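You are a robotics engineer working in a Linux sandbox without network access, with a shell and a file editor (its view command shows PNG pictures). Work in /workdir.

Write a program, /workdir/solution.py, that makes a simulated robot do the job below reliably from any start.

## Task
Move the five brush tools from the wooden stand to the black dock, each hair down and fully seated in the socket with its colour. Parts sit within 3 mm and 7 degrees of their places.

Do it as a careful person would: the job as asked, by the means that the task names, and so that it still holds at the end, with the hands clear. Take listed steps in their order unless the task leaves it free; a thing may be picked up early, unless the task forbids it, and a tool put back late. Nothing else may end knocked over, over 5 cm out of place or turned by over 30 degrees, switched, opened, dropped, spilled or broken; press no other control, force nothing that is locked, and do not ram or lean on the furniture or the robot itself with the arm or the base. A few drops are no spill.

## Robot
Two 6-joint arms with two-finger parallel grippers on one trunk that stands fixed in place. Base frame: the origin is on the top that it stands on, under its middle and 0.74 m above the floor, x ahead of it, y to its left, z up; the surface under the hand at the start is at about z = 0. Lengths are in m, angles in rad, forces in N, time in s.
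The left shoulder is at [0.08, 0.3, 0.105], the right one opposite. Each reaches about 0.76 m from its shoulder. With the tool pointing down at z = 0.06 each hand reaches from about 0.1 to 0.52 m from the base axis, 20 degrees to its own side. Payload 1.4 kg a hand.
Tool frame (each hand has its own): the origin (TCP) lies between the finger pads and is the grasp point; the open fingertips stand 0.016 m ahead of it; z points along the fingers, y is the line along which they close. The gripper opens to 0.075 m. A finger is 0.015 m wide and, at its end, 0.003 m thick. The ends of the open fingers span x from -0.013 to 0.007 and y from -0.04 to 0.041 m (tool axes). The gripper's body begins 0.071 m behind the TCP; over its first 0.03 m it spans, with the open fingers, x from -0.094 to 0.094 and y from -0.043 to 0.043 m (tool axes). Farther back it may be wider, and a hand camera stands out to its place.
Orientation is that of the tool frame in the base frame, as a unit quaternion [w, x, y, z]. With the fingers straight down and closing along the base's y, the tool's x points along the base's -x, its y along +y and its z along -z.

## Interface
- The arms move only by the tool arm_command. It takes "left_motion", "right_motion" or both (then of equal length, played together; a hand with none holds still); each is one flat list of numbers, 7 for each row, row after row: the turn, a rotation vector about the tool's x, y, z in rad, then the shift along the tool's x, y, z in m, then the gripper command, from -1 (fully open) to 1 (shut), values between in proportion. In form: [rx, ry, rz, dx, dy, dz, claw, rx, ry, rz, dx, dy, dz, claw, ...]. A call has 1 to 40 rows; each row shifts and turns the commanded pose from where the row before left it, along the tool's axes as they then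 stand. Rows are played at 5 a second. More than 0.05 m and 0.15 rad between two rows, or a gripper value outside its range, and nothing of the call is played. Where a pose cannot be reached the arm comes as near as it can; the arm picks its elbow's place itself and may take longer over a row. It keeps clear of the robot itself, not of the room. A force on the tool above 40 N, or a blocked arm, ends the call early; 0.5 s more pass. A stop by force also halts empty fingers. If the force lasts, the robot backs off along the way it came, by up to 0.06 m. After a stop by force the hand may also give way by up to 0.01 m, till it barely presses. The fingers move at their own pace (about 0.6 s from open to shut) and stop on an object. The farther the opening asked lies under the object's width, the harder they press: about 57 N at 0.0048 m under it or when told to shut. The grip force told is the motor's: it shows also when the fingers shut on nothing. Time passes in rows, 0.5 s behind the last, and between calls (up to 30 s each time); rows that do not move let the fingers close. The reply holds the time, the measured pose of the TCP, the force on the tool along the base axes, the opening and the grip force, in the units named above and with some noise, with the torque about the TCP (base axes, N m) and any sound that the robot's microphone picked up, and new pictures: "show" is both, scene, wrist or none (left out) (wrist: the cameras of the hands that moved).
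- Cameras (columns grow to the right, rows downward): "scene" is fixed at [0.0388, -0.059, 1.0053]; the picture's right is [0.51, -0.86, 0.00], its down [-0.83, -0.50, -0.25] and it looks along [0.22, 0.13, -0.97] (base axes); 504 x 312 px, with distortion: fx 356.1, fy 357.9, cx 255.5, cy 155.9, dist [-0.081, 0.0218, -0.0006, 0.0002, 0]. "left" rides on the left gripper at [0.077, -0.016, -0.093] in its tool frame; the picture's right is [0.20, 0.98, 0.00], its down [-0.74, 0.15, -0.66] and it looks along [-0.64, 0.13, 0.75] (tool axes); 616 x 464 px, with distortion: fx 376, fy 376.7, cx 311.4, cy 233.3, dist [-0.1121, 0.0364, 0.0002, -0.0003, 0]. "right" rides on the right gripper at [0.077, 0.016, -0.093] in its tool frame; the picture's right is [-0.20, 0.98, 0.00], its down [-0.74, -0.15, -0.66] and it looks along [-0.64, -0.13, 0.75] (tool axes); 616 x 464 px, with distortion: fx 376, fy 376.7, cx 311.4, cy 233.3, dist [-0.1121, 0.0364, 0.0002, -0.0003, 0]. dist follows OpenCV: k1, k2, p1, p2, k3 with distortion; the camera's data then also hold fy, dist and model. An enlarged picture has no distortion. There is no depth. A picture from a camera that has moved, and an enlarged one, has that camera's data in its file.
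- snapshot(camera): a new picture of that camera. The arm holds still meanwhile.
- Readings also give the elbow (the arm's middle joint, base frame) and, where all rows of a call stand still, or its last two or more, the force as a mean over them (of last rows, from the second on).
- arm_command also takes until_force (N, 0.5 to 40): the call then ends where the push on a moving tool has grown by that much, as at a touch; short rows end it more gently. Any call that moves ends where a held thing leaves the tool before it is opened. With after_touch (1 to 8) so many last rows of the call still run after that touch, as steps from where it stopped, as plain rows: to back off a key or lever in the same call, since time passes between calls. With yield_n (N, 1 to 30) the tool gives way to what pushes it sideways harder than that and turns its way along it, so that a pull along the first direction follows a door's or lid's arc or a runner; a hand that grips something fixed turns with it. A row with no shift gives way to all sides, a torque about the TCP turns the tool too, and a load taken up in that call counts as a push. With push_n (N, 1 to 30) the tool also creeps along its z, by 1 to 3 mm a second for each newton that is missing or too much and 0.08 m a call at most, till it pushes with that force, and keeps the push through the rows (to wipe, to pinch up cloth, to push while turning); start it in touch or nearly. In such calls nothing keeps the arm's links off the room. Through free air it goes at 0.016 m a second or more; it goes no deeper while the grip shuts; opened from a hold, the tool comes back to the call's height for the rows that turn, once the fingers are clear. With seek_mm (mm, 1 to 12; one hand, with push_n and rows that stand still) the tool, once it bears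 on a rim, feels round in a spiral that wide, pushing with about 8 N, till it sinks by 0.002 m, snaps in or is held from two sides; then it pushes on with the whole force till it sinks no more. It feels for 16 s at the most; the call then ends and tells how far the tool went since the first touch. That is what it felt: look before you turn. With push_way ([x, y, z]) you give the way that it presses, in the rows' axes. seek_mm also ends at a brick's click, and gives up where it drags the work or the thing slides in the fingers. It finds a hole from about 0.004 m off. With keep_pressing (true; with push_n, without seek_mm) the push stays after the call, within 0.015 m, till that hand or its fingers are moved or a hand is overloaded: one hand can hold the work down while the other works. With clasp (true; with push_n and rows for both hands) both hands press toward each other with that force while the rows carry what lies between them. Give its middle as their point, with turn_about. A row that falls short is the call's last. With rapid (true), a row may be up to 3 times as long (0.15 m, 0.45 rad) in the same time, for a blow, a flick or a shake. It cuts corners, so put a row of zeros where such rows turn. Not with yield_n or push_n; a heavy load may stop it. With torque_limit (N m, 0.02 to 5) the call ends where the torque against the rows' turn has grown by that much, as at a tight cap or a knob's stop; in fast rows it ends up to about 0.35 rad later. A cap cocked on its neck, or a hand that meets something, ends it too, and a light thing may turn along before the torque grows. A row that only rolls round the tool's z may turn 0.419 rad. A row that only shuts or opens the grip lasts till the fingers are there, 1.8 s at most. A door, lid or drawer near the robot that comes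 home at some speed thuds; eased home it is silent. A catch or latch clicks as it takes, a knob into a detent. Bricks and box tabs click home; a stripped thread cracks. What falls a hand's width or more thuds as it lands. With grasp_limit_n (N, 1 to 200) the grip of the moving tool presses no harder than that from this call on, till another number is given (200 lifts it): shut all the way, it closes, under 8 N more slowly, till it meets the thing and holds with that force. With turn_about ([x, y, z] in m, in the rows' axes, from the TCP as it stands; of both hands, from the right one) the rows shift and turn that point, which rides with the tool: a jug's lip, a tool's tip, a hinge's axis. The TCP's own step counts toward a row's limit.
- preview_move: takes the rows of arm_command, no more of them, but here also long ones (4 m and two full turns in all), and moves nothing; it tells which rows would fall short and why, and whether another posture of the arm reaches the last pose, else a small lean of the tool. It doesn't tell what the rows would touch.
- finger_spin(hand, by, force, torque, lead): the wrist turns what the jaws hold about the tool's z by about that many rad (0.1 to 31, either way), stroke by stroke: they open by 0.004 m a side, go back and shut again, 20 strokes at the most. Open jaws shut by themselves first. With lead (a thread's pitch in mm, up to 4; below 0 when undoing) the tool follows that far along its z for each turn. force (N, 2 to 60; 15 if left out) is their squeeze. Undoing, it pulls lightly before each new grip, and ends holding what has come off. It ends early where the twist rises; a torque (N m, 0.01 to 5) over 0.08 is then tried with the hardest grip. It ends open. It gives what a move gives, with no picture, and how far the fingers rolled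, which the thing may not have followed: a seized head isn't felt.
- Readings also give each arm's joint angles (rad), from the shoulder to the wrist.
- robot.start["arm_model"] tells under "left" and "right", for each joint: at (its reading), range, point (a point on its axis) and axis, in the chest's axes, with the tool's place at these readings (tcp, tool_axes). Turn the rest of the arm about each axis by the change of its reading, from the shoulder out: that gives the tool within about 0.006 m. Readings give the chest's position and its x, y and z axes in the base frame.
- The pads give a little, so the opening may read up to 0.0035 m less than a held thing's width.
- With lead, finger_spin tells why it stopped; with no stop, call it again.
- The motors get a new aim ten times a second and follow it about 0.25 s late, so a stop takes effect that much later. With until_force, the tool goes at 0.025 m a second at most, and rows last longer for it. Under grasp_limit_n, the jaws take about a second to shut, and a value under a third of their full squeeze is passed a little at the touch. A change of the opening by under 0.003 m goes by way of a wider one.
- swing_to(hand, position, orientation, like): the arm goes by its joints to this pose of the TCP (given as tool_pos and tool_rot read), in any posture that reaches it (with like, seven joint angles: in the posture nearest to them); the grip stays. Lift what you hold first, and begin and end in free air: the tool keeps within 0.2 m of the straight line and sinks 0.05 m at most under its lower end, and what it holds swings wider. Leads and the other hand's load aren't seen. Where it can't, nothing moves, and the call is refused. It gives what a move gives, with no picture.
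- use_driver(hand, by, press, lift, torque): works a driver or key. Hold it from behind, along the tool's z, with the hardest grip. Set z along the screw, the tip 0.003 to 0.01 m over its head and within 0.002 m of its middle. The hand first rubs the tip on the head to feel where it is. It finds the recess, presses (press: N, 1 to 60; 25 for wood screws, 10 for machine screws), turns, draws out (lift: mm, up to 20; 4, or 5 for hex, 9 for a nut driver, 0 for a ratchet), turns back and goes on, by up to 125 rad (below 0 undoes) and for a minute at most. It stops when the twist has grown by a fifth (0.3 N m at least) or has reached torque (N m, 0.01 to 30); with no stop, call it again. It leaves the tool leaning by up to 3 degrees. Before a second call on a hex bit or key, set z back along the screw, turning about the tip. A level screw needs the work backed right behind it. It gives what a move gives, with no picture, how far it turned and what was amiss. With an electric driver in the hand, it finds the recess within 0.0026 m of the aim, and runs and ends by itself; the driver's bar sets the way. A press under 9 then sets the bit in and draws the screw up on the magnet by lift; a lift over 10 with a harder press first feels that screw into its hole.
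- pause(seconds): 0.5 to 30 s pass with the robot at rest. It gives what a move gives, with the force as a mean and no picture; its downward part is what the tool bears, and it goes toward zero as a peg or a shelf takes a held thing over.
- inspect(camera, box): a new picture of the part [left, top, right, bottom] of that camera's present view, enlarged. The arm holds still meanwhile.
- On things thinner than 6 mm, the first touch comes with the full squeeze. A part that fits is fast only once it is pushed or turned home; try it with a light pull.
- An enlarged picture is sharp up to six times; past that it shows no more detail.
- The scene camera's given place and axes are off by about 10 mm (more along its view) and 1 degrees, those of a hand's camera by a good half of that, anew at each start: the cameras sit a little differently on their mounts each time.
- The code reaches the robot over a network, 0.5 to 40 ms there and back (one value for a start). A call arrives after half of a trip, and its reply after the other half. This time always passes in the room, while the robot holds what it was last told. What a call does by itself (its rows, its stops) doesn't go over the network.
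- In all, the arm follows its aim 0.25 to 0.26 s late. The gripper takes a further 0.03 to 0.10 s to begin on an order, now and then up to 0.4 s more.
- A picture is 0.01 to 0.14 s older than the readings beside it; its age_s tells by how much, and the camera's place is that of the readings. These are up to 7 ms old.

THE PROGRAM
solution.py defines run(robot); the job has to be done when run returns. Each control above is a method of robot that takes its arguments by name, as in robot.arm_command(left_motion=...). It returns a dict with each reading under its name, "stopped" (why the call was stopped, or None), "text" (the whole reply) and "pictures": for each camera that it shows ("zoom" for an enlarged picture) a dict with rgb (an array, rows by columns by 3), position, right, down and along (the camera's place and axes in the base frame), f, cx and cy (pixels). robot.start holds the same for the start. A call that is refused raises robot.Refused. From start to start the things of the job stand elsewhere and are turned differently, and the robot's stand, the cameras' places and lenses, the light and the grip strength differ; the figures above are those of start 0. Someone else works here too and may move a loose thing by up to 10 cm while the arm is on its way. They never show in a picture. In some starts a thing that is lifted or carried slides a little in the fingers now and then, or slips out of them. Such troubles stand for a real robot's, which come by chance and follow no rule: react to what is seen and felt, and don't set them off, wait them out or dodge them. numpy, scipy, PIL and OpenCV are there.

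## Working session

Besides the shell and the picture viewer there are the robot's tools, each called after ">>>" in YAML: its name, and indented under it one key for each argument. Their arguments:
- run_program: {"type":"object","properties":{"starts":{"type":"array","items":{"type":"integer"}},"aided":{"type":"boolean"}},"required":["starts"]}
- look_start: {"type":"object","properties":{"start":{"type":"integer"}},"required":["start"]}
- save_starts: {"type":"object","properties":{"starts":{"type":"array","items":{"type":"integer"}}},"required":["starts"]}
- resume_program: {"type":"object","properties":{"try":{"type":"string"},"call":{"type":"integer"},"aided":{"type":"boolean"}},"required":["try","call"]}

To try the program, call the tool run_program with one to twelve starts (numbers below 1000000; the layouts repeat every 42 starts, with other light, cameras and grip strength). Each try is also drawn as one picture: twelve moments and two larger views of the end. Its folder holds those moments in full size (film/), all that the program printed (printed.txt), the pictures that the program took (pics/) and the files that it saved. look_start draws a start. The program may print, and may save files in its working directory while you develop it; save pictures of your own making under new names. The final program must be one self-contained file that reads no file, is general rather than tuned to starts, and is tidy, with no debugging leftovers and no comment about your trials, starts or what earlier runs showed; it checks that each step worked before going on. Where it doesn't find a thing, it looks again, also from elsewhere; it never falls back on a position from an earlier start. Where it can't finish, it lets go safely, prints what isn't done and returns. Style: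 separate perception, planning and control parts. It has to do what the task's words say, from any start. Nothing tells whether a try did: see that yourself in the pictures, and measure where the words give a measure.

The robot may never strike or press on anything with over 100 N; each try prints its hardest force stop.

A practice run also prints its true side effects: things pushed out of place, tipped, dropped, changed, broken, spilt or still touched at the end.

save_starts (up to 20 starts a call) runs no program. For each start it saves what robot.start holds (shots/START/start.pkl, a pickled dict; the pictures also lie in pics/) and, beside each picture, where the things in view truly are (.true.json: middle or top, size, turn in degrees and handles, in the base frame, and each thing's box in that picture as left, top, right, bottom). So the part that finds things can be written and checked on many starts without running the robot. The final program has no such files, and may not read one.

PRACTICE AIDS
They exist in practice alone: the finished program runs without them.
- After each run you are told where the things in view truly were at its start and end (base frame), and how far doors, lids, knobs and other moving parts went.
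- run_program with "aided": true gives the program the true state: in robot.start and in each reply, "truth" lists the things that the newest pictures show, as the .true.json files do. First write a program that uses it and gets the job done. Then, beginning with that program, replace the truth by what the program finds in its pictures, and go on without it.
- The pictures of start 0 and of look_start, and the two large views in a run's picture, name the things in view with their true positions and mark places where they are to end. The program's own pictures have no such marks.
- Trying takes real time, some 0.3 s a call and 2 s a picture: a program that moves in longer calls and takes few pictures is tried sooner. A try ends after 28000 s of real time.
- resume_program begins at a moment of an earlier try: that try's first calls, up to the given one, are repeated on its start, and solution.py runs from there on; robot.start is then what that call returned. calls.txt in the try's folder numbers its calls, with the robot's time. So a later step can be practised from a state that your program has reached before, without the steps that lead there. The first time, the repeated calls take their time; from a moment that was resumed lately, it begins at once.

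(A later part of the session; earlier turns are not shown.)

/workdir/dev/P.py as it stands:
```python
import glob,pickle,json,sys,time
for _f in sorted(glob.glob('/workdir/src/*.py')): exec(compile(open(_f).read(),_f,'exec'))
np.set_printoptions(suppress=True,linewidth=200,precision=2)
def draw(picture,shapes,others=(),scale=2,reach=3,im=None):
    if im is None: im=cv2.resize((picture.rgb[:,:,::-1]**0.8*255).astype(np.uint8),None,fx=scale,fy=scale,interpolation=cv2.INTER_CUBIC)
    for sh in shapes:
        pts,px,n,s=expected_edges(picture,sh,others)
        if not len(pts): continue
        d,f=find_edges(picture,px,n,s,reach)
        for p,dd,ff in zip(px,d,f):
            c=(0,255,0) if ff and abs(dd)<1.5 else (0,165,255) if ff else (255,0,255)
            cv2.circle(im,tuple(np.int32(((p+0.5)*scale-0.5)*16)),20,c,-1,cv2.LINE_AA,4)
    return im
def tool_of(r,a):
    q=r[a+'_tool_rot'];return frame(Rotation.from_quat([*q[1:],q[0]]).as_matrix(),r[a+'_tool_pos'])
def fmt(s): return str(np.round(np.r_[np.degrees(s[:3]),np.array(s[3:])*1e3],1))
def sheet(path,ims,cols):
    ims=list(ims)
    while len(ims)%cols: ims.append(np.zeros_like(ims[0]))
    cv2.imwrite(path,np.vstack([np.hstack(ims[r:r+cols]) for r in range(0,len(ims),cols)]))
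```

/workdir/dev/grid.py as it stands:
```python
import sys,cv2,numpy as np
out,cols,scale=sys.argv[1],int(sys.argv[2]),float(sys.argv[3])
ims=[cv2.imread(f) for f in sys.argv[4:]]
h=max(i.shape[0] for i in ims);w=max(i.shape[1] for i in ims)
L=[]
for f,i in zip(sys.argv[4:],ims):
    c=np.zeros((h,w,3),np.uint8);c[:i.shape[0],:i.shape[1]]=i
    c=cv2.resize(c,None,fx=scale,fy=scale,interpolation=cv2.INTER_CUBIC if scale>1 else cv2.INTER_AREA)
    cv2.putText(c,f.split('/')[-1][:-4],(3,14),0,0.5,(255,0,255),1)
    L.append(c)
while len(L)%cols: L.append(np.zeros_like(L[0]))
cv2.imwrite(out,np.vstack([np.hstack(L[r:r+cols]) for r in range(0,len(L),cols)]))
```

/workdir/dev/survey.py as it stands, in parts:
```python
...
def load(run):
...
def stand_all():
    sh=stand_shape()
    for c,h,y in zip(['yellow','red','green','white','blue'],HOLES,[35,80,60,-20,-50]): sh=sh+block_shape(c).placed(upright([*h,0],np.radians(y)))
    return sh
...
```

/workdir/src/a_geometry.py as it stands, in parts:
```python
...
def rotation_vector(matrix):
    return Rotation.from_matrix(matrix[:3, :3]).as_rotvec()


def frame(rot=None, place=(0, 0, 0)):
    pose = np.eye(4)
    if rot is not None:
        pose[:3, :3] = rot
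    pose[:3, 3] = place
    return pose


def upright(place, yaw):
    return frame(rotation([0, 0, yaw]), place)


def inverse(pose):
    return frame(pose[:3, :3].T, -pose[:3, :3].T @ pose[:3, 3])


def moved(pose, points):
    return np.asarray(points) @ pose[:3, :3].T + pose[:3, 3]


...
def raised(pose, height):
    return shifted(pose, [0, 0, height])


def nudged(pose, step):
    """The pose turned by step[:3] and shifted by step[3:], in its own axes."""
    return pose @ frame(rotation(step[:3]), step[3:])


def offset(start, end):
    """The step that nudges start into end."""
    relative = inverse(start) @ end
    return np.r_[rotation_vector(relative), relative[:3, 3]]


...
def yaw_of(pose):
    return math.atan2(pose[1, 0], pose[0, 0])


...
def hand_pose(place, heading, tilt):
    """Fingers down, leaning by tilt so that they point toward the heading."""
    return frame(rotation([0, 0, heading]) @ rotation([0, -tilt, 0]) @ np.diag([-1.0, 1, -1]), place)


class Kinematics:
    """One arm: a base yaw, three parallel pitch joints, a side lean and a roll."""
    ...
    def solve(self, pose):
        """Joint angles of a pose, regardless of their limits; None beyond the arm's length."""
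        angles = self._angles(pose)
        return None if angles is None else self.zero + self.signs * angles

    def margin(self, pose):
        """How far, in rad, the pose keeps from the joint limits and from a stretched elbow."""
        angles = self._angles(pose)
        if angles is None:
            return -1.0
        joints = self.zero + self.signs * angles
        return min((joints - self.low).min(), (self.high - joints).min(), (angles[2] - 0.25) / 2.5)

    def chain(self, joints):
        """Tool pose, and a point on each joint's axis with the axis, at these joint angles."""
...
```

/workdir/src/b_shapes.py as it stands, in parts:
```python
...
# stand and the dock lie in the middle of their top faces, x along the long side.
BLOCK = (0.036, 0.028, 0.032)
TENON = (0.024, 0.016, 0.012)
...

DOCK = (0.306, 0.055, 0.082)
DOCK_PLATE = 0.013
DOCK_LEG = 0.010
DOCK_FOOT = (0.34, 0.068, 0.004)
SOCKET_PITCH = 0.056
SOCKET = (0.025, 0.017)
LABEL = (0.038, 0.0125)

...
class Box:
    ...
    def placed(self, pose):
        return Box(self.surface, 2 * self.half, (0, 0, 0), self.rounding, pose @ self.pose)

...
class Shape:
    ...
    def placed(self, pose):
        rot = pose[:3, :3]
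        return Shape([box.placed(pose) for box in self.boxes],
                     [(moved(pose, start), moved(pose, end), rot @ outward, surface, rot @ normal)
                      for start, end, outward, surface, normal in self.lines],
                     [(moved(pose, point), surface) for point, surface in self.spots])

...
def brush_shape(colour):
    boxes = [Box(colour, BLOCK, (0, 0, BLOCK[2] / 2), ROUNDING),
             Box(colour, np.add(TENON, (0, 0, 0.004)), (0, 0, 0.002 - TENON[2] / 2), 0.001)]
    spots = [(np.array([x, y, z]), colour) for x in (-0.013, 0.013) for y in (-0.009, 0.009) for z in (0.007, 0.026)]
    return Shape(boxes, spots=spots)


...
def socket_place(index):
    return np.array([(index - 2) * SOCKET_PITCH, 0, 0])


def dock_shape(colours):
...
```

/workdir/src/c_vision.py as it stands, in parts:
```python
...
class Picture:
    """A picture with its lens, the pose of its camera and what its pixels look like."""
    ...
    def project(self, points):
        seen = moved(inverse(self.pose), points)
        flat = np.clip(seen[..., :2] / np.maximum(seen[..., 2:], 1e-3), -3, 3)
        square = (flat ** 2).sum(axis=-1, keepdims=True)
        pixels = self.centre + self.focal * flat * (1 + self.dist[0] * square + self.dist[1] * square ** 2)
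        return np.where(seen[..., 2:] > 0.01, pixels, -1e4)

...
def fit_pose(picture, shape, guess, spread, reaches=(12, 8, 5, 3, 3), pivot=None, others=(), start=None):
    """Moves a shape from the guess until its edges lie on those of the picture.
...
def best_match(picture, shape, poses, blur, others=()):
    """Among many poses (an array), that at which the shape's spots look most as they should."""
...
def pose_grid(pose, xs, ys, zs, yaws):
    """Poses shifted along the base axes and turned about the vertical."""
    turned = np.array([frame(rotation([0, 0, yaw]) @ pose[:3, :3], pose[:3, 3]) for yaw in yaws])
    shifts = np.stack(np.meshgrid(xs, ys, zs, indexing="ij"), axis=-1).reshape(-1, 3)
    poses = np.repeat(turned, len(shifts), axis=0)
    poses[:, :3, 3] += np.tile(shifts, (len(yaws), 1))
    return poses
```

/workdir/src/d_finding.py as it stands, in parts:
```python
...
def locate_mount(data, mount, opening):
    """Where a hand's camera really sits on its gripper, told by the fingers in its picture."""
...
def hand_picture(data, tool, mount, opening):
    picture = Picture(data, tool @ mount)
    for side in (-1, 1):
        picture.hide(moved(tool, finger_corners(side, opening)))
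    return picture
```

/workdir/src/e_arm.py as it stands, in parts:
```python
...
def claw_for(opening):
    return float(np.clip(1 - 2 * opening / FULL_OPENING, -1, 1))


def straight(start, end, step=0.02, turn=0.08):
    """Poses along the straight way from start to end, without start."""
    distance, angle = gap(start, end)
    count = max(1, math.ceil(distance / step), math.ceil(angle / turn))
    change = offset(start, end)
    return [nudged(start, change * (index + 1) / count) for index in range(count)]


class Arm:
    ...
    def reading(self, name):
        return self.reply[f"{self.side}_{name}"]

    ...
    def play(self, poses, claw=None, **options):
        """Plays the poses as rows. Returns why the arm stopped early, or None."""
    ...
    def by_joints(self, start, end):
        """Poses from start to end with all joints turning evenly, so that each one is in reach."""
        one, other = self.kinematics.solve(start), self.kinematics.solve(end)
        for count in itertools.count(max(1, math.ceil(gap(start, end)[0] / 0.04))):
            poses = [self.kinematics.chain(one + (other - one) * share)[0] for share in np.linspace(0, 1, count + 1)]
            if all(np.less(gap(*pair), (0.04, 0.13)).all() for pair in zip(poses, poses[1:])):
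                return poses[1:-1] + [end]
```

View /workdir/start0/pics/000_scene.png

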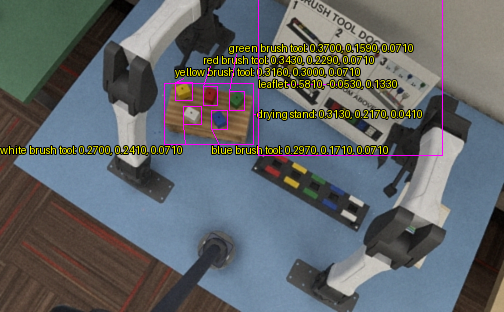

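View /workdir/runs/007_start14/pics/018_left.png

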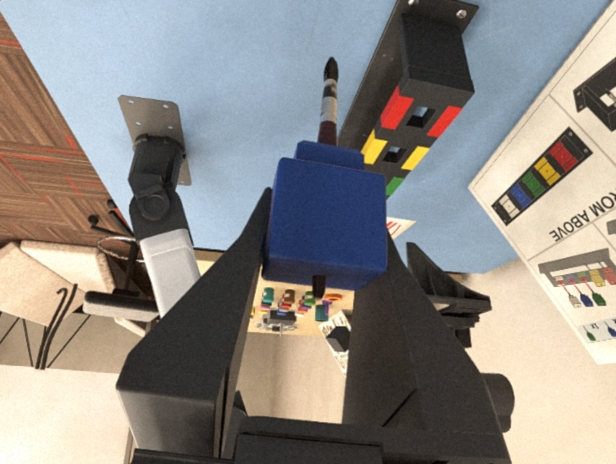

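```bash
cd /workdir; python3 - <<'E'
import re
s=open('src/b_shapes.py').read()
s=s.replace("BLOCK = (0.036, 0.028, 0.032)","BLOCK = (0.036, 0.028, 0.034)")
s=s.replace("DOCK = (0.306, 0.055, 0.082)","DOCK = (0.308, 0.056, 0.082)").replace("DOCK_PLATE = 0.013","DOCK_PLATE = 0.012").replace("DOCK_LEG = 0.010","DOCK_LEG = 0.008")
s=s.replace("DOCK_FOOT = (0.34, 0.068, 0.004)","DOCK_FOOT = (0.348, 0.069, 0.003)").replace("SOCKET_PITCH = 0.056","SOCKET_PITCH = 0.058").replace("LABEL = (0.038, 0.0125)","LABEL = (0.040, 0.0128)")
open('src/b_shapes.py','w').write(s)
E
cd dev; python3 survey.py
```

```text
left [ 0.  -0.1 -0.1 -1.9 -2.8 -3.4] 0.75 [ 0.  -0.1 -0.1 -1.9 -2.6 -3.6] 0.71
right [ 0.  -0.  -0.1 -1.  -2.5 -6.3] 0.98 [ 0.  -0.  -0.1 -1.  -2.4 -6.3] 0.94
stand left 0.81 0.95 339 [-0.5 -3.7  0.8 -2.7 -1.1  5.8]
stand left 0.86 0.94 350 [ 0.2 -4.5  0.3  0.2 -4.7  2.9]
stand left 0.83 0.93 338 [-0.7 -4.4  0.4 -1.6 -7.   4.7]
stand left 0.86 0.97 404 [ 0.6 -3.8  0.4 -1.2 -0.6  3.3]
stand left 0.80 0.99 385 [ 0.1 -3.6  0.7 -2.1 -1.2  4.6]
stand left 0.82 0.98 407 [-0.2 -4.   0.6 -1.9 -2.7  4.5]
stand left 0.84 0.96 357 [-0.6 -4.2  0.4 -0.8 -5.8  3.8]
stand left 0.73 0.89 253 [ 2.6 -0.8 -0.7 -7.7 10.1 -0.7]
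stand left 0.80 0.98 380 [-0.2 -4.1  0.5 -1.5 -3.7  4. ]
stand left 0.85 0.98 304 [-0.8 -4.3  0.8 -3.7 -0.6  7.2]
stand left 0.78 0.97 325 [ 0.4 -3.3  0.3 -1.8 -0.7  3.8]
stand left 0.73 0.80 254 [ 2.3 -1.6 -0.1 -4.8  9.1  1.5]
stand left 0.75 0.92 269 [ 2.5 -1.1 -0.2 -5.5  8.7  1.3]
stand left 0.82 0.91 340 [-0.5 -4.4  0.2 -1.9 -7.4  4.5]
dock left 0.89 0.82 379 [ -2.6  -3.1   0.3 -12.2  -6.9   5.1]
dock left 0.87 0.86 310 [-1.  -3.   0.5 -9.5 -5.1  1.8]
dock left 0.79 0.75 154 [ 0.4 -2.4  0.6 -5.4 -0.5  1.3]
dock left 0.76 0.88 266 [-1.2 -2.9  0.7 -8.9 -3.6  3.8]
dock left 0.88 0.88 350 [ -1.9  -2.8   1.  -10.9  -4.2   4.6]
dock left 0.75 0.95 302 [-1.5 -3.4  0.3 -9.4 -6.3  2.5]
dock right 0.90 0.77 437 [-0.5 -1.5 -1.2 -7.3  2.1  2. ]
dock right 0.91 0.78 392 [ 0.1 -2.1 -1.  -7.9  3.5  3.9]
dock right 0.75 0.82 282 [-0.6 -1.7 -0.5 -6.3  3.5  0.7]
dock right 0.92 0.78 430 [-0.5 -1.5 -1.3 -7.2  1.8  2.4]
dock right 0.88 0.84 451 [-0.8 -1.5 -0.8 -6.7  4.   2. ]
dock right 0.96 0.75 480 [-0.5 -1.6 -0.9 -5.5  6.4  1.9]
dock right 0.93 0.80 469 [ 0.2 -1.7 -0.8 -7.6  7.8  2.6]
dock right 0.95 0.91 447 [-0.6 -1.6 -0.6 -5.7  7.3  1.5]
dock right 0.93 0.88 389 [-0.4 -1.7 -1.1 -5.7  5.9  1.7]
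dock right 0.93 0.83 477 [-0.4 -1.9 -0.6 -6.3  7.   1.5]
dock right 0.95 0.80 463 [-0.6 -1.7 -0.9 -6.9  4.8  2.4]
dock right 0.94 0.87 433 [-0.8 -1.3 -0.9 -6.6  3.4  1.7]
dock right 0.94 0.87 372 [-0.2 -1.8 -0.8 -5.5  7.1  2.5]
dock right 0.93 0.79 469 [ 0.1 -1.8 -1.1 -6.9  6.8  2.6]
stand right 0.78 0.93 283 [ 0.3 -1.5 -0.8 -5.4  6.1 -0.3]
stand right 0.67 0.90 230 [-0.9 -2.1 -0.8 -2.  -0.8  1.2]
stand right 0.72 0.84 163 [-0.  -1.6 -1.5 -3.   1.8  1.3]
stand right 0.81 0.91 276 [ 0.2 -1.2 -0.8 -5.8  5.8  0.1]
stand right 0.77 0.85 248 [-0.2 -1.9 -1.3 -2.8  3.5 -0.2]
stand right 0.80 0.87 237 [ 0.2 -1.1 -1.  -4.2  5.   0.7]
008_start14 11.02789044380188 [0.75 0.75 0.77 0.78 0.78 0.79 0.8  0.8  0.8  0.82 0.82 0.83 0.84 0.84 0.85 0.86 0.87 0.87 0.87 0.88 0.88 0.88 0.89 0.9  0.91 0.91 0.91 0.92 0.93 0.93 0.94 0.95 0.95 0.96 0.97 0.97 0.98 0.98 0.98
 0.99]
left [ 0.  -0.   0.  -4.3  1.1 -1.9] 0.93 [ 0.  -0.  -0.  -4.3  1.2 -2. ] 0.97
right [ 0.1 -0.   0.  -3.3 -2.6  2.9] 0.97 [ 0.1  0.   0.  -3.3 -2.6  2.9] 0.94
008_start2 11.583720445632935 [0.72 0.76 0.76 0.77 0.79 0.79 0.8  0.81 0.81 0.81 0.82 0.82 0.82 0.83 0.83 0.85 0.85 0.86 0.88 0.88 0.88 0.88 0.89 0.89 0.89 0.9  0.9  0.91 0.92 0.92 0.92 0.95 0.97 0.97 0.97 0.97 0.97 0.98 0.98
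 0.98]
left [ 0.  -0.  -0.1 -3.5  3.3  1.7] 0.92 [ 0.  -0.  -0.1 -3.5  3.3  1.7] 0.93
right [ 0.   0.   0.1 -3.7  3.5 -5. ] 0.94 [ 0.   0.   0.1 -3.7  3.6 -5.3] 0.91
008_start44 11.468651056289673 [0.64 0.73 0.75 0.77 0.78 0.78 0.79 0.8  0.8  0.81 0.83 0.83 0.85 0.85 0.86 0.86 0.87 0.87 0.87 0.87 0.89 0.89 0.9  0.9  0.9  0.91 0.91 0.91 0.93 0.94 0.96 0.96 0.98 0.98 0.98 0.98 0.98 0.98 0.99
 0.99]
```

```bash
cd /workdir/dev; cat > errfit.py <<'E'
from P import *
def torques(K,q):
    pose,pts,ax=K.chain(q)
    ms=[(0.9,(pts[1]+pts[2])/2,1),(1.0,(pts[2]+pts[3])/2,2),(0.4,(pts[3]+pts[4])/2,3),(0.35,pts[4],4),(0.7,moved(pose,[-0.035,0,-0.09]),5)]
    return np.array([sum(ax[j]@np.cross(p-pts[j],[0,0,-9.81*m]) for m,p,l in ms if l>=j) for j in range(6)])
for run in('008_start14','008_start2','008_start44'):
    out,G,M=pickle.load(open(f'/workdir/tmp/{run}.pkl','rb'))
    st=pickle.load(open(f'/workdir/runs/{run}/log.pkl','rb'))[0][2]
    K={a:Kinematics(st['arm_model'][a],np.array(st['chest position'])) for a in M}
    if run=='008_start14': print(K['left'].low,K['left'].high,K['left'].rest)
    D=[(t,a,tool_of(r,a),pose,K[a].solve(tool_of(r,a)),np.array(r[a+'_joint angles'])[K[a].JOINTS]) for t,a,r,pose,sh,inf in out]
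    TQ=[torques(K[d[1]],d[4]) for d in D]
    def res(x,mode):
        W={'stand':nudged(G['stand'],[0,0,x[0],x[1],x[2],0]),'dock':nudged(G['dock'],[0,0,x[3],x[4],x[5],0])};r=[]
        for (t,a,tool,seen,q,_),tq in zip(D,TQ):
            y=x[6:].reshape(2,-1)[int(a=='right')]
            dq=y[:6]+(mode>=1)*y[6:12]*np.tanh(tq/0.03)+(mode>=2)*y[12:18]*tq/np.array([1,5,5,1.5,1,1])
            T=nudged(K[a].chain(q+dq)[0],y[18:24]*(mode>=3))
            true=W[t]@inverse(seen)@tool
            r.append(np.r_[rotation_vector(true@inverse(T))/0.003,(true[:3,3]-T[:3,3])/0.001])
        return np.r_[np.ravel(r),x[:3]/[0.01,0.001,0.001],(x[6:].reshape(2,-1)/np.r_[[0.04]*18,[0.01]*3,[0.002]*3]).ravel()]
    for mode in range(4):
        s=least_squares(res,np.zeros(54),args=(mode,),loss='soft_l1');r=s.fun[:6*len(D)].reshape(-1,6)*[.172,.172,.172,1,1,1]
        print(run,mode,'rms',r.std(0),'max',np.abs(r).max(0))
        if mode in(1,3):
            for y in s.x[6:].reshape(2,-1): print('   ',np.degrees(y[:6]),np.degrees(y[6:12]),np.degrees(y[12:18]),fmt(y[18:]))
E
time python3 errfit.py
```

```text
[-2.58 -1.54  0.03 -1.54  0.03 -2.06] [3.02 2.06 3.05 1.54 3.11 2.06] [0.   0.44 1.26 1.45 1.57 0.01]
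008_start14 0 rms [0.37 0.3  0.17 1.04 1.01 1.01] max [0.9  1.03 0.45 3.33 2.72 2.39]
008_start14 1 rms [0.36 0.24 0.16 1.04 0.99 1.13] max [0.72 0.67 0.5  3.55 2.49 2.57]
    [ 1.5  -1.8  -0.21 -1.5   2.47  1.29] [ 0.    2.01 -0.21 -1.5  -0.05 -0.42] [ 0. -0.  0. -0.  0. -0.] [ 0.  0.  0. -0. -0. -0.]
    [-0.65 -0.12 -0.15 -0.54  1.21 -0.23] [-0.    0.34 -0.15 -0.54  0.11  0.09] [0. 0. 0. 0. 0. 0.] [0. 0. 0. 0. 0. 0.]
008_start14 2 rms [0.29 0.23 0.16 1.14 1.   0.72] max [0.75 0.55 0.41 3.91 2.37 2.19]
008_start14 3 rms [0.19 0.18 0.15 0.6  0.7  0.63] max [0.56 0.68 0.35 1.53 1.71 1.98]
    [ 1.61 -1.34 -0.58 -1.33  2.77  0.96] [-0.    0.92 -0.58 -1.33  0.19 -0.71] [-0.    0.48  1.11 -0.45 -0.85 -0.02] [ 0.6 -0.5  0.   0.7 -1.9 -2.2]
    [-0.32 -0.74  0.09 -0.63  1.15  0.55] [-0.    0.23  0.09 -0.63  0.14  0.25] [-0.    0.42  0.02  0.57  0.6   0.01] [ 0.4 -0.2 -0.   0.2  1.2 -1.6]
008_start2 0 rms [0.29 0.27 0.18 0.61 0.75 1.01] max [0.74 0.87 0.49 1.43 1.56 2.94]
008_start2 1 rms [0.29 0.23 0.17 0.64 0.73 1.04] max [0.64 0.63 0.45 1.64 1.54 2.93]
    [ 0.46  0.27 -0.5  -1.55  0.16  1.17] [ 0.    0.27 -0.5  -1.55  0.05  0.07] [-0. -0.  0.  0.  0.  0.] [ 0.  0.  0.  0. -0.  0.]
    [ 0.23 -0.24 -0.23 -1.19  2.78 -4.13] [ 0.    0.44 -0.23 -1.19  0.05  0.33] [0. 0. 0. 0. 0. 0.] [0. 0. 0. 0. 0. 0.]
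008_start2 2 rms [0.23 0.23 0.17 0.6  0.73 1.03] max [0.62 0.59 0.45 1.69 1.63 2.41]
008_start2 3 rms [0.18 0.19 0.17 0.63 0.65 0.81] max [0.43 0.51 0.37 1.3  1.83 2.12]
    [ 0.62 -0.22 -0.77 -1.4  -0.09  1.35] [ 0.   -0.22 -0.77 -1.4   0.15  0.34] [ 0.    0.42  1.05 -0.33  0.12  0.01] [-0.4 -0.1 -0.   0.7 -1.  -1. ]
    [ 0.5  -0.85 -0.07 -1.18  2.55 -3.8 ] [-0.    0.32 -0.07 -1.18  0.13  0.32] [0.   0.29 0.28 0.16 0.67 0.01] [ 0.4 -0.2 -0.2 -0.6  1.3 -1.5]
008_start44 0 rms [0.3  0.36 0.18 0.71 0.88 0.92] max [0.75 1.4  0.41 1.7  2.06 2.54]
008_start44 1 rms [0.28 0.32 0.18 0.82 0.88 0.9 ] max [0.68 1.24 0.44 1.9  2.08 2.45]
    [ 0.4   0.41 -0.61 -1.44  0.2   1.48] [ 0.    0.41 -0.61 -1.44  0.15 -0.25] [ 0. -0.  0.  0. -0. -0.] [-0.  0. -0.  0.  0.  0.]
    [ 0.37 -0.02 -0.35 -1.08  2.67 -3.63] [-0.    0.26 -0.35 -1.08  0.11 -0.13] [0. 0. 0. 0. 0. 0.] [0. 0. 0. 0. 0. 0.]
008_start44 2 rms [0.23 0.34 0.18 0.71 0.88 0.85] max [0.51 1.26 0.43 1.92 2.17 1.88]
008_start44 3 rms [0.21 0.24 0.17 0.61 0.56 0.76] max [0.52 0.69 0.42 1.29 1.4  1.83]
    [ 0.52 -0.13 -0.92 -1.4  -0.21  1.79] [-0.   -0.13 -0.92 -1.4   0.07 -0.14] [ 0.    0.43  1.13 -0.16  0.73 -0.  ] [-0.6  0.2 -0.   0.3 -0.8  0.1]
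    [ 0.43 -0.58 -0.28 -1.18  2.52 -3.64] [-0.    0.15 -0.28 -1.18  0.15 -0.09] [ 0.    0.24  0.64 -0.02 -0.07 -0.  ] [ 0.1 -0.1 -0.2 -0.4  1.6 -2.4]
real	1m14.307s
user	1m28.086s
sys	0m0.270s
```

```bash
cd /workdir; cat > dev/exp1.py <<'E'
from P import *
from survey import stand_all
class Cal:
    def __init__(s,A,stand,dock):
        s.A=A;s.state=np.r_[np.zeros(12),*stand[:2,3],yaw_of(stand),*dock[:2,3],yaw_of(dock)]
        s.cov=np.diag(np.r_[[.015,.015,.015,.05,.035,.035]*2,[.03,.03,.1]*2]**2)
    def thing(s,n,state=None):
        x=(s.state if state is None else state)[12:].reshape(2,3)[int(n=='dock')];return upright([x[0],x[1],0.082],x[2])
    def off(s,a,state=None): return (s.state if state is None else state)[:12].reshape(2,6)[int(a=='right')]
    def true(s,a,pose,state=None): K=s.A[a].kinematics;return K.chain(K.solve(pose)+s.off(a,state))[0]
    def read(s,a,pose): K=s.A[a].kinematics;return K.chain(K.solve(pose)-s.off(a))[0]
    def update(s,a,reading,n,rel):
        f=lambda x:offset(s.thing(n,x)@inverse(rel),s.true(a,reading,x))
        r=f(s.state);J=np.array([(f(s.state+1e-5*u)-r)/1e-5 for u in np.eye(18)]).T
        R=np.diag([.006]*3+[.0012]*3)**2;Kg=s.cov@J.T@np.linalg.inv(J@s.cov@J.T+R)
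        s.state=s.state-Kg@r;s.cov=s.cov-Kg@J@s.cov
        return r,s.thing(n)@inverse(rel)@inverse(s.true(a,reading))
class X:
    def __init__(s,robot,D):
        s.robot=robot;s.A={a:Arm(robot,a) for a in('left','right')};s.log=[];s.n=0
        s.truth={x['name'].split()[0]:x for x in robot.start['truth']};t=s.truth['drying']
        s.C=Cal(s.A,upright([*t['centre'][:2],.082],np.radians(t['yaw'])),upright([*D,.082],-math.pi/2));s.res=np.eye(4);s.SH={'stand':stand_all(),'dock':dock_shape(COLOURS)};s.held=None
        for a,A in s.A.items():
            p=A.pose[:3,3];B=hand_pose([p[0]-0.03,p[1],0.2],0,0.35);sg=1 if a=='left' else -1
            A.play(A.by_joints(A.command,B)+A.by_joints(B,hand_pose([0.2,sg*.42,.24],sg*.6,.45)),show='wrist')
            A.mount,sh=locate_mount(A.reply['pictures'][a],A.mount,0.075);print(a,'mount',sh)
    def now(s,a): return s.res@s.C.true(a,s.A[a].pose)
    def travel(s,a,T,**kw):
        s.res=np.eye(4);A=s.A[a];B=s.C.read(a,T);print('margin',A.kinematics.margin(B));A.play(A.by_joints(A.command,B)+[B],**kw)
    def move(s,a,T,step=.015,tag='',**kw):
        A=s.A[a];B=s.C.read(a,inverse(s.res)@T);C=B@inverse(A.pose)@A.command if kw.pop('keep',True) else B
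        st=A.play(straight(A.command,C,step)+[C],**kw);s.say(a,T,tag,st);return st
    def say(s,a,T,tag,st=None):
        A=s.A[a];N=s.now(a);print(tag,'t %.1f'%A.reply['t'],'err',fmt(np.r_[rotation_vector(N@inverse(T)),N[:3,3]-T[:3,3]]),'lag',np.round((A.pose[:3,3]-A.command[:3,3])*1e3,1),A.reading('wrist_force'),A.opening,st or '')
    def look(s,a,n,wide=False):
        A=s.A[a];r=s.robot.snapshot(camera=a);d=r['pictures'][a];tool=s.C.true(a,A.pose);p=hand_picture(d,tool,A.mount,A.opening);W=s.C.thing(n);shapes=[];others=[]
        if s.held:
            c,G=s.held;f=fit_pose(p,brush_shape(c),tool@G,[.1]*3+[.004]*3,(14,10,7,5,3,3));G2=inverse(tool)@f.pose;print(' inhand %.2f'%f.share,fmt(offset(G,G2)));s.held=c,G2;shapes=[brush_shape(c).placed(f.pose)];others=shapes[0].boxes
        st=None
        if wide: g=np.arange(-.036,.0361,.004);st,sc=best_match(p,s.SH[n],pose_grid(W,g,g,np.arange(-.02,.021,.01),np.radians([-6,-3,0,3,6])),3.0,others)
        f=fit_pose(p,s.SH[n],W,[.06]*3+[.015]*3,(14,10,7,5,3,3),frame(None,tool[:3,3]),others,st)
        inn,s.res=s.C.update(a,A.pose,n,inverse(tool)@f.pose);print(' look',n,'%.2f %d'%(f.share,f.count),'innov',fmt(inn))
        s.n+=1;cv2.imwrite('look%02d.png'%s.n,draw(p,shapes+[s.SH[n].placed(f.pose)],others,1.5));s.log.append((n,a,d,tool,A.mount,A.opening,f.pose,s.held))
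    def zoom(s,a,P,half):
        A=s.A[a];p=Picture(s.log[-1][2],s.now(a)@A.mount);u,v=p.project(P)
        return s.robot.inspect(camera=a,box=[int(max(0,u-half)),int(max(0,v-half*.75)),int(min(616,u+half)),int(min(464,v+half*.75))])
E
cat > solution.py <<'E'
import sys
sys.path.insert(0,'/workdir/dev')
from exp1 import *
def run(robot):
    x=X(robot,(0.32,-0.186));a='left';A=x.A[a]
    rel=upright([*HOLES[1],0],np.radians(80));g=hand_pose([0,0,0.022],0,np.radians(28))
    tgt=lambda h:raised(x.C.thing('stand')@rel@g,h)
    x.travel(a,tgt(0.07),claw=claw_for(0.044));x.look(a,'stand',True)
    x.move(a,tgt(0.03),tag='down');x.look(a,'stand')
    x.move(a,tgt(0.0),tag='down');x.look(a,'stand')
    x.move(a,tgt(0.0),tag='fix');x.move(a,tgt(0.0),tag='fix');G=inverse(x.now(a))@x.C.thing('stand')@rel
    A.play([A.command]*3,1.0);x.say(a,tgt(0),'shut');x.held='red',G
    x.move(a,tgt(0.02),step=0.007,tag='up');x.move(a,tgt(0.078),tag='up');x.look(a,'stand')
    x.zoom(a,moved(x.C.thing('stand')@rel,[0,0,0]),70);x.zoom(a,moved(x.now(a)@x.held[1],[0,0,-0.03]),110)
    so=lambda h:raised(x.C.thing('dock')@frame(None,socket_place(0)),h)@inverse(x.held[1])
    K=A.kinematics;up=lambda T:K.chain(K.solve(T)-[0,.12,0,0,0,0])[0]
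    x.travel(a,up(tgt(.078)));x.travel(a,up(so(.08)));x.travel(a,so(.08));x.look(a,'dock',True)
    x.zoom(a,moved(x.C.thing('dock'),socket_place(0)),60);x.zoom(a,moved(x.C.thing('dock'),socket_place(1)),50)
    x.move(a,so(.075),tag='hover');x.look(a,'dock')
    x.move(a,so(.02),tag='down');x.look(a,'dock')
    for i in range(3): x.move(a,so(.016),tag='fix')
    x.look(a,'dock');x.say(a,so(.016),'seen');x.zoom(a,moved(x.C.thing('dock'),socket_place(0)),90)
    for h in(.012,.008,.004,0,-.002): x.move(a,so(h),tag='in %g'%h,until_force=20)
    x.look(a,'dock');x.say(a,so(0),'seen');print(A.reply['text'][-300:])
    A.play([A.command]*3,claw_for(0.044));x.say(a,so(0),'open');x.move(a,so(0.05),tag='up');x.look(a,'dock')
    print(np.degrees(x.C.off(a)))
    pickle.dump(x.log,open('log.pkl','wb'))
E
```

```text
(no output)
```

>>> run_program:
  starts: [14]
  aided: true

```text
start 14: the program ran to its end; ended at 36 s after 40 calls; force stops 0; side effects: none; picture: runs/009_start14/film.png
truly, at the start (base frame, m): yellow brush tool middle [0.363, 0.249, 0.071], turned -77.0 degrees; blue brush tool middle [0.261, 0.169, 0.071], turned -162.0 degrees; red brush tool middle [0.335, 0.18, 0.071], turned -32.0 degrees; white brush tool middle [0.289, 0.238, 0.071], turned -132.0 degrees; green brush tool middle [0.307, 0.11, 0.071], turned -52.0 degrees; drying stand middle [0.305, 0.192, 0.041], turned -112.0 degrees; leaflet middle [0.573, -0.062, 0.133], turned -80.0 degrees
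truly, at the end (base frame, m): blue brush tool middle [0.261, 0.169, 0.071], turned -162.0 degrees; red brush tool middle [0.325, -0.074, 0.071], turned -92.0 degrees; green brush tool middle [0.307, 0.11, 0.071], turned -52.0 degrees; leaflet middle [0.573, -0.062, 0.133], turned -80.0 degrees; drying stand middle [0.305, 0.192, 0.041], turned -112.0 degrees
, 0.4, -0.5] 0.0269 
 inhand 0.75 [ 0.5 -0.1  0.6  0.5 -0.2  0.3]
 look stand 0.80 235 innov [ 0.1  0.1  0.2  0.   0.1 -0.2]
margin 0.4426302875482018
margin 0.16197420492417153
margin 0.16186925589469553
 inhand 0.76 [ 0.1  0.2  0.1  0.3  0.3 -2.1]
 look dock 0.85 148 innov [ 0.3 -0.8  0.5 -4.5 20.6 -2.9]
hover t 23.7 err [ 0.   0.3  0.2 -0.3  0.4 -0.5] lag [-0.8  0.3  0.2] [-1.6, 1.4, -2.2] 0.0269 
 inhand 0.83 [ 0.3 -1.1  1.4  0.7  0.5 -0.3]
 look dock 0.59 129 innov [ 0.  -0.4  0.2  0.6  0.1 -0.9]
down t 25.4 err [ 0.2  0.4  0.  -0.3 -0.1 -1.9] lag [-1.   0.3 -1.5] [-1.4, 0.7, -0.6] 0.0269 
 inhand 0.76 [-0.1 -1.3  0.7  0.3  0.1 -0.3]
 look dock 0.75 131 innov [ 0.  -0.7  0.2 -1.   0.1  1.3]
fix t 26.6 err [-0.3 -0.4 -0.2  0.2  0.2  2.6] lag [-0.8  0.5  0.9] [-1.3, 0.5, -0.4] 0.0269 
fix t 27.5 err [ 0.1 -0.3 -0.3  0.4 -0.7 -0.3] lag [-0.5 -0.2  0.6] [0.0, -0.1, -0.8] 0.0269 
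fix t 28.4 err [ 0.   0.   0.1  0.8  0.4 -0.7] lag [ 0.3  0.2 -0.1] [0.6, -0.3, -0.1] 0.0269 
 inhand 0.78 [-0.  -0.8 -0.5  0.2  0.  -0. ]
 look dock 0.79 143 innov [ 0.2 -0.4  0.2 -0.2  0.2  0.9]
seen t 28.4 err [-0.9 -0.1 -0.2  0.7  0.1 -0.5] lag [ 0.3  0.2 -0.1] [0.6, -0.3, -0.1] 0.0269 
in 0.012 t 29.6 err [-0.1  0.2  0.  -0.5  0.   0.2] lag [-0.3  0.2  0.2] [0.5, 0.0, -0.6] 0.0269 
in 0.008 t 30.5 err [-0.5  0.2  0.1  0.7 -1.   0.7] lag [ 0.4 -0.9  0.9] [0.2, -0.6, 0.1] 0.0269 
in 0.004 t 31.4 err [-0.1 -0.1 -0.2 -0.1 -1.7 -0.6] lag [ 0.3 -2.5  0.2] [1.3, -1.7, 0.3] 0.0269 
in 0 t 32.4 err [-0.2 -0.1 -0.1  0.5 -1.   0.3] lag [ 0.8 -3.6  0.5] [1.0, -2.5, -0.2] 0.0269 
in -0.002 t 33.3 err [-0.4 -0.2  0.1  0.6 -0.9  1.2] lag [ 1.4 -4.5  1.6] [1.0, -1.7, 4.2] 0.0269 
 inhand 0.41 [ 0.4 -0.   0.2 -0.4 -0.6  0.1]
 look dock 0.73 140 innov [ 0.2 -0.5  0.  -0.4 -0.1  1.4]
seen t 33.3 err [-0.2 -0.7  0.2  0.  -0.1 -0.1] lag [ 1.4 -4.5  1.6] [1.0, -1.7, 4.2] 0.0269 
t_joint angles: [-0.724, -0.447, 0.0, 1.7, 1.44, 1.517, -0.113]
right_elbow: [-0.0099, -0.2381, 0.343]
left joints allow a turn about the tool's z of: [1.396, -2.793]
chest position: [-0.0001, -0.0, 0.105]
chest axes: [[1.0, 0.0, 0.0], [0.0, 1.0, 0.0], [0.0, 0.0, 1.0]]
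head pan, tilt: [0.154, 0.874]
open t 34.8 err [ 1.  -0.3  0.2 -1.8  4.  -1.5] lag [-0.4 -0.4  0.4] [-1.4, 0.3, -0.5] 0.0441 
up t 36.3 err [-0.2 -0.2  0.1 -0.5  1.1 -0.3] lag [-1.   0.7  0.1] [-1.0, 0.7, -0.8] 0.0441 
 inhand 0.03 [-0.   0.  -0.3  0.   0.6  0. ]
 look dock 0.66 142 innov [-0.3 -0.3  0.1  1.  -0.  -0. ]
[ 0.38  0.51 -0.68 -3.44  3.41  3.05]
```

```bash
cd /workdir; head -20 runs/009_start14/printed.txt; ls runs/009_start14 runs/009_start14/pics | grep -v json; python3 dev/grid.py tmp/g.png 2 1 $(ls runs/009_start14/pics/*zoom.png)
```

```text
left mount 0.7430555555555556
right mount 0.9859154929577465
margin 0.522916706996549
 look stand 0.97 279 innov [ 2.2  3.1 -0.3  2.   2.9  5.7]
down t 9.8 err [ 0.1 -0.1  0.4 -0.   0.5 -0.3] lag [-0.6  0.6  0.3] [-0.7, -0.3, -0.5] 0.0441 
 look stand 0.96 422 innov [ 0.1 -0.  -0.2 -0.4  1.  -0.4]
down t 11.2 err [ 0.  -0.1  0.1  0.4  0.3  0.2] lag [-0.2  1.   0.4] [-0.1, 0.9, -0.5] 0.0441 
 look stand 0.92 389 innov [ 0.   0.1 -0.2 -0.4  0.3  0.1]
fix t 12.4 err [-0.1  0.1 -0.2  0.3  0.  -0.7] lag [ 0.1  1.  -0.3] [-1.0, 0.7, -1.0] 0.0441 
fix t 13.3 err [ 0.   0.1 -0.2 -0.1 -1.1  0. ] lag [-0.  -0.1 -0.3] [0.3, 1.1, -0.7] 0.0441 
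shut t 14.6 err [ 0.1  0.2 -0.1  0.2 -0.7 -0.1] lag [ 0.3  0.3 -0.4] [0.0, 0.8, -0.2] 0.0269 
up t 15.9 err [ 0.1 -0.1 -0.1 -0.9  0.2 -0.4] lag [-0.7  0.6 -0.8] [0.3, 0.3, -0.4] 0.0269 
up t 17.5 err [ 0.  -0.3  0.4  0.1  0.   0.6] lag [-0.6  0.6 -0.4] [-0.3, 0.4, -0.5] 0.0269 
 inhand 0.75 [ 0.5 -0.1  0.6  0.5 -0.2  0.3]
 look stand 0.80 235 innov [ 0.1  0.1  0.2  0.   0.1 -0.2]
margin 0.4426302875482018
margin 0.16197420492417153
margin 0.16186925589469553
 inhand 0.76 [ 0.1  0.2  0.1  0.3  0.3 -2.1]
 look dock 0.85 148 innov [ 0.3 -0.8  0.5 -4.5 20.6 -2.9]
runs/009_start14:
calls.txt
film
film.png
log.pkl
look01.png
look02.png
look03.png
look04.png
look05.png
look06.png
look07.png
look08.png
look09.png
look10.png
pics
printed.txt
solution.py

runs/009_start14/pics:
000_left.png
000_right.png
000_scene.png
001_left.png
002_right.png
005_left.png
007_left.png
010_left.png
017_left.png
018_zoom.png
019_zoom.png
023_left.png
024_zoom.png
026_zoom.png
028_left.png
030_left.png
035_left.png
036_zoom.png
042_left.png
046_left.png
```

View /workdir/tmp/g.png

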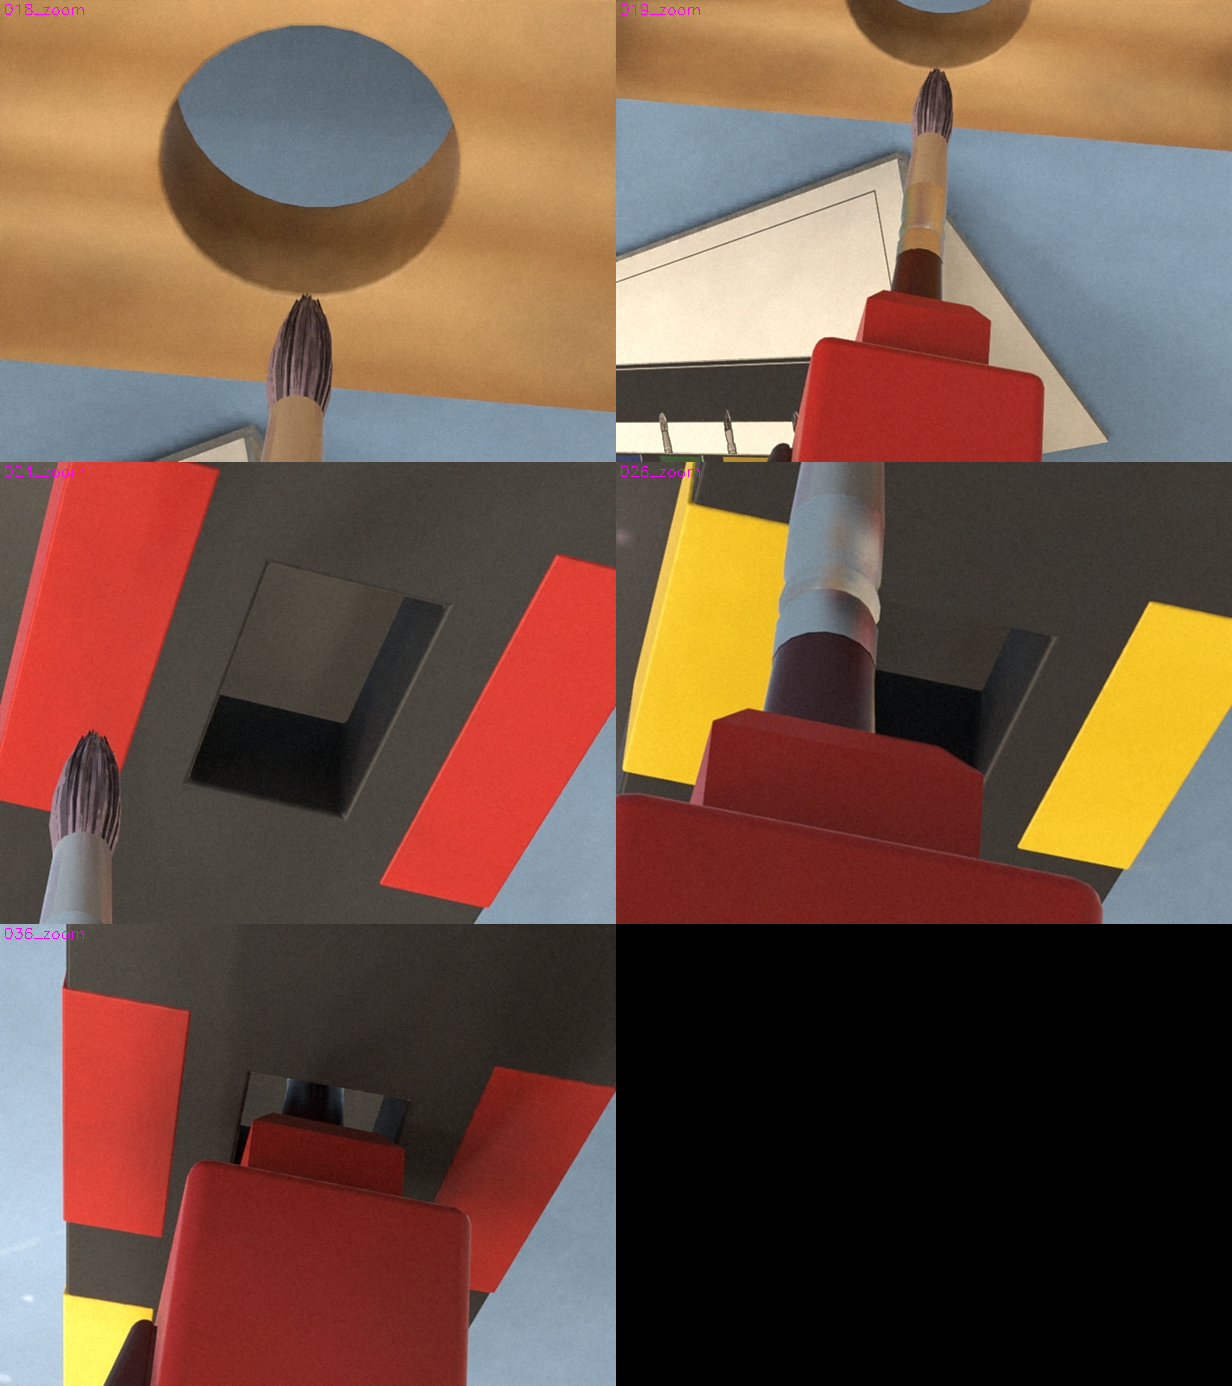

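```bash
cd /workdir/dev; cat > meas1.py <<'E'
from P import *
L=pickle.load(open('/workdir/runs/009_start14/log.pkl','rb'))
def ray(i,name,uv,pose,axis,val):
    n,a,d,tool,mount,op,F,held=L[i];z=json.load(open(f'/workdir/runs/009_start14/pics/{name}.json'))
    cam0=Picture(d).pose;zc=frame(np.array([z['right'],z['down'],z['along']]).T,z['position']);cam=tool@mount@inverse(cam0)@zc
    W=F if pose=='thing' else tool@held[1]
    c=inverse(W)@cam;v=c[:3,:3]@[(uv[0]-z['cx'])/z['f'],(uv[1]-z['cy'])/z['f'],1];t=(val-c[axis,3])/v[axis];return (c[:3,3]+t*v)*1e3
print('socket');[print(ray(4,'024_zoom',p,'thing',2,0)+[116,0,0]) for p in[(268,99),(450,144),(345,355),(189,317)]]
print('label');[print(ray(4,'024_zoom',p,'thing',2,0)+[116,0,0]) for p in[(219,8),(557,93),(381,421),(488,445)]]
print('socket low');[print(ray(4,'024_zoom',p,'thing',2,-0.012)+[116,0,0]) for p in[(344,261)]]
print('hole');Q=np.array([ray(3,'018_zoom',p,'thing',2,0) for p in[(159,160),(460,160),(312,26),(310,292),(200,248),(420,250),(200,68),(420,72)]])
s=least_squares(lambda x:np.linalg.norm(Q[:,:2]-x[:2],axis=1)-x[2],[0,32,15]);print(s.x,s.fun)
print('tenon');[print(ray(4,'026_zoom',p,'held',0,-0.012)) for p in[(75,340),(97,258),(133,247),(327,283),(367,310),(363,394)]]
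[print(ray(3,'019_zoom',p,'held',0,-0.012)) for p in[(867-616,297),(884-616,290),(974-616,307),(991-616,320),(988-616,364)]]
print('shaft');[print(ray(3,'019_zoom',p,'held',0,0)) for p in[(936-616,69),(913-616,133),(952-616,125),(894-616,288),(943-616,296),(897-616,248),(943-616,255)]]
E
python3 meas1.py; cd ..; python3 dev/grid.py tmp/g.png 2 0.8 runs/009_start14/look0{2,4,5,6,8,9}.png
```

```text
socket
[-12.9   -8.31   0.  ]
[-12.8    8.93   0.  ]
[12.4   8.87  0.  ]
[12.02 -8.06  0.  ]
label
[-19.82 -15.08   0.  ]
[-19.71  15.69   0.  ]
[19.85 15.89  0.  ]
[19.93 28.23  0.  ]
socket low
[ 11.41   8.17 -12.  ]
hole
[-0.07 31.88 15.13] [ 0.19  0.18 -0.08 -0.13 -0.06  0.03 -0.03 -0.11]
tenon
[-12.    -8.66  -4.4 ]
[-12.    -8.02 -10.11]
[-12.    -6.06 -11.32]
[-12.     5.36 -11.45]
[-12.     7.83 -10.13]
[-12.     7.96  -4.44]
[-12.    -8.03  -9.68]
[-12.    -6.   -11.21]
[-12.     5.73 -11.28]
[-12.     8.06  -9.82]
[-12.     8.08  -3.24]
shaft
[  0.    -0.68 -63.25]
[  0.    -3.13 -49.47]
[  0.     2.72 -52.66]
[ -0.    -3.3  -20.89]
[  0.     3.8  -21.14]
[ -0.    -3.53 -27.81]
[  0.     3.24 -28.19]
```

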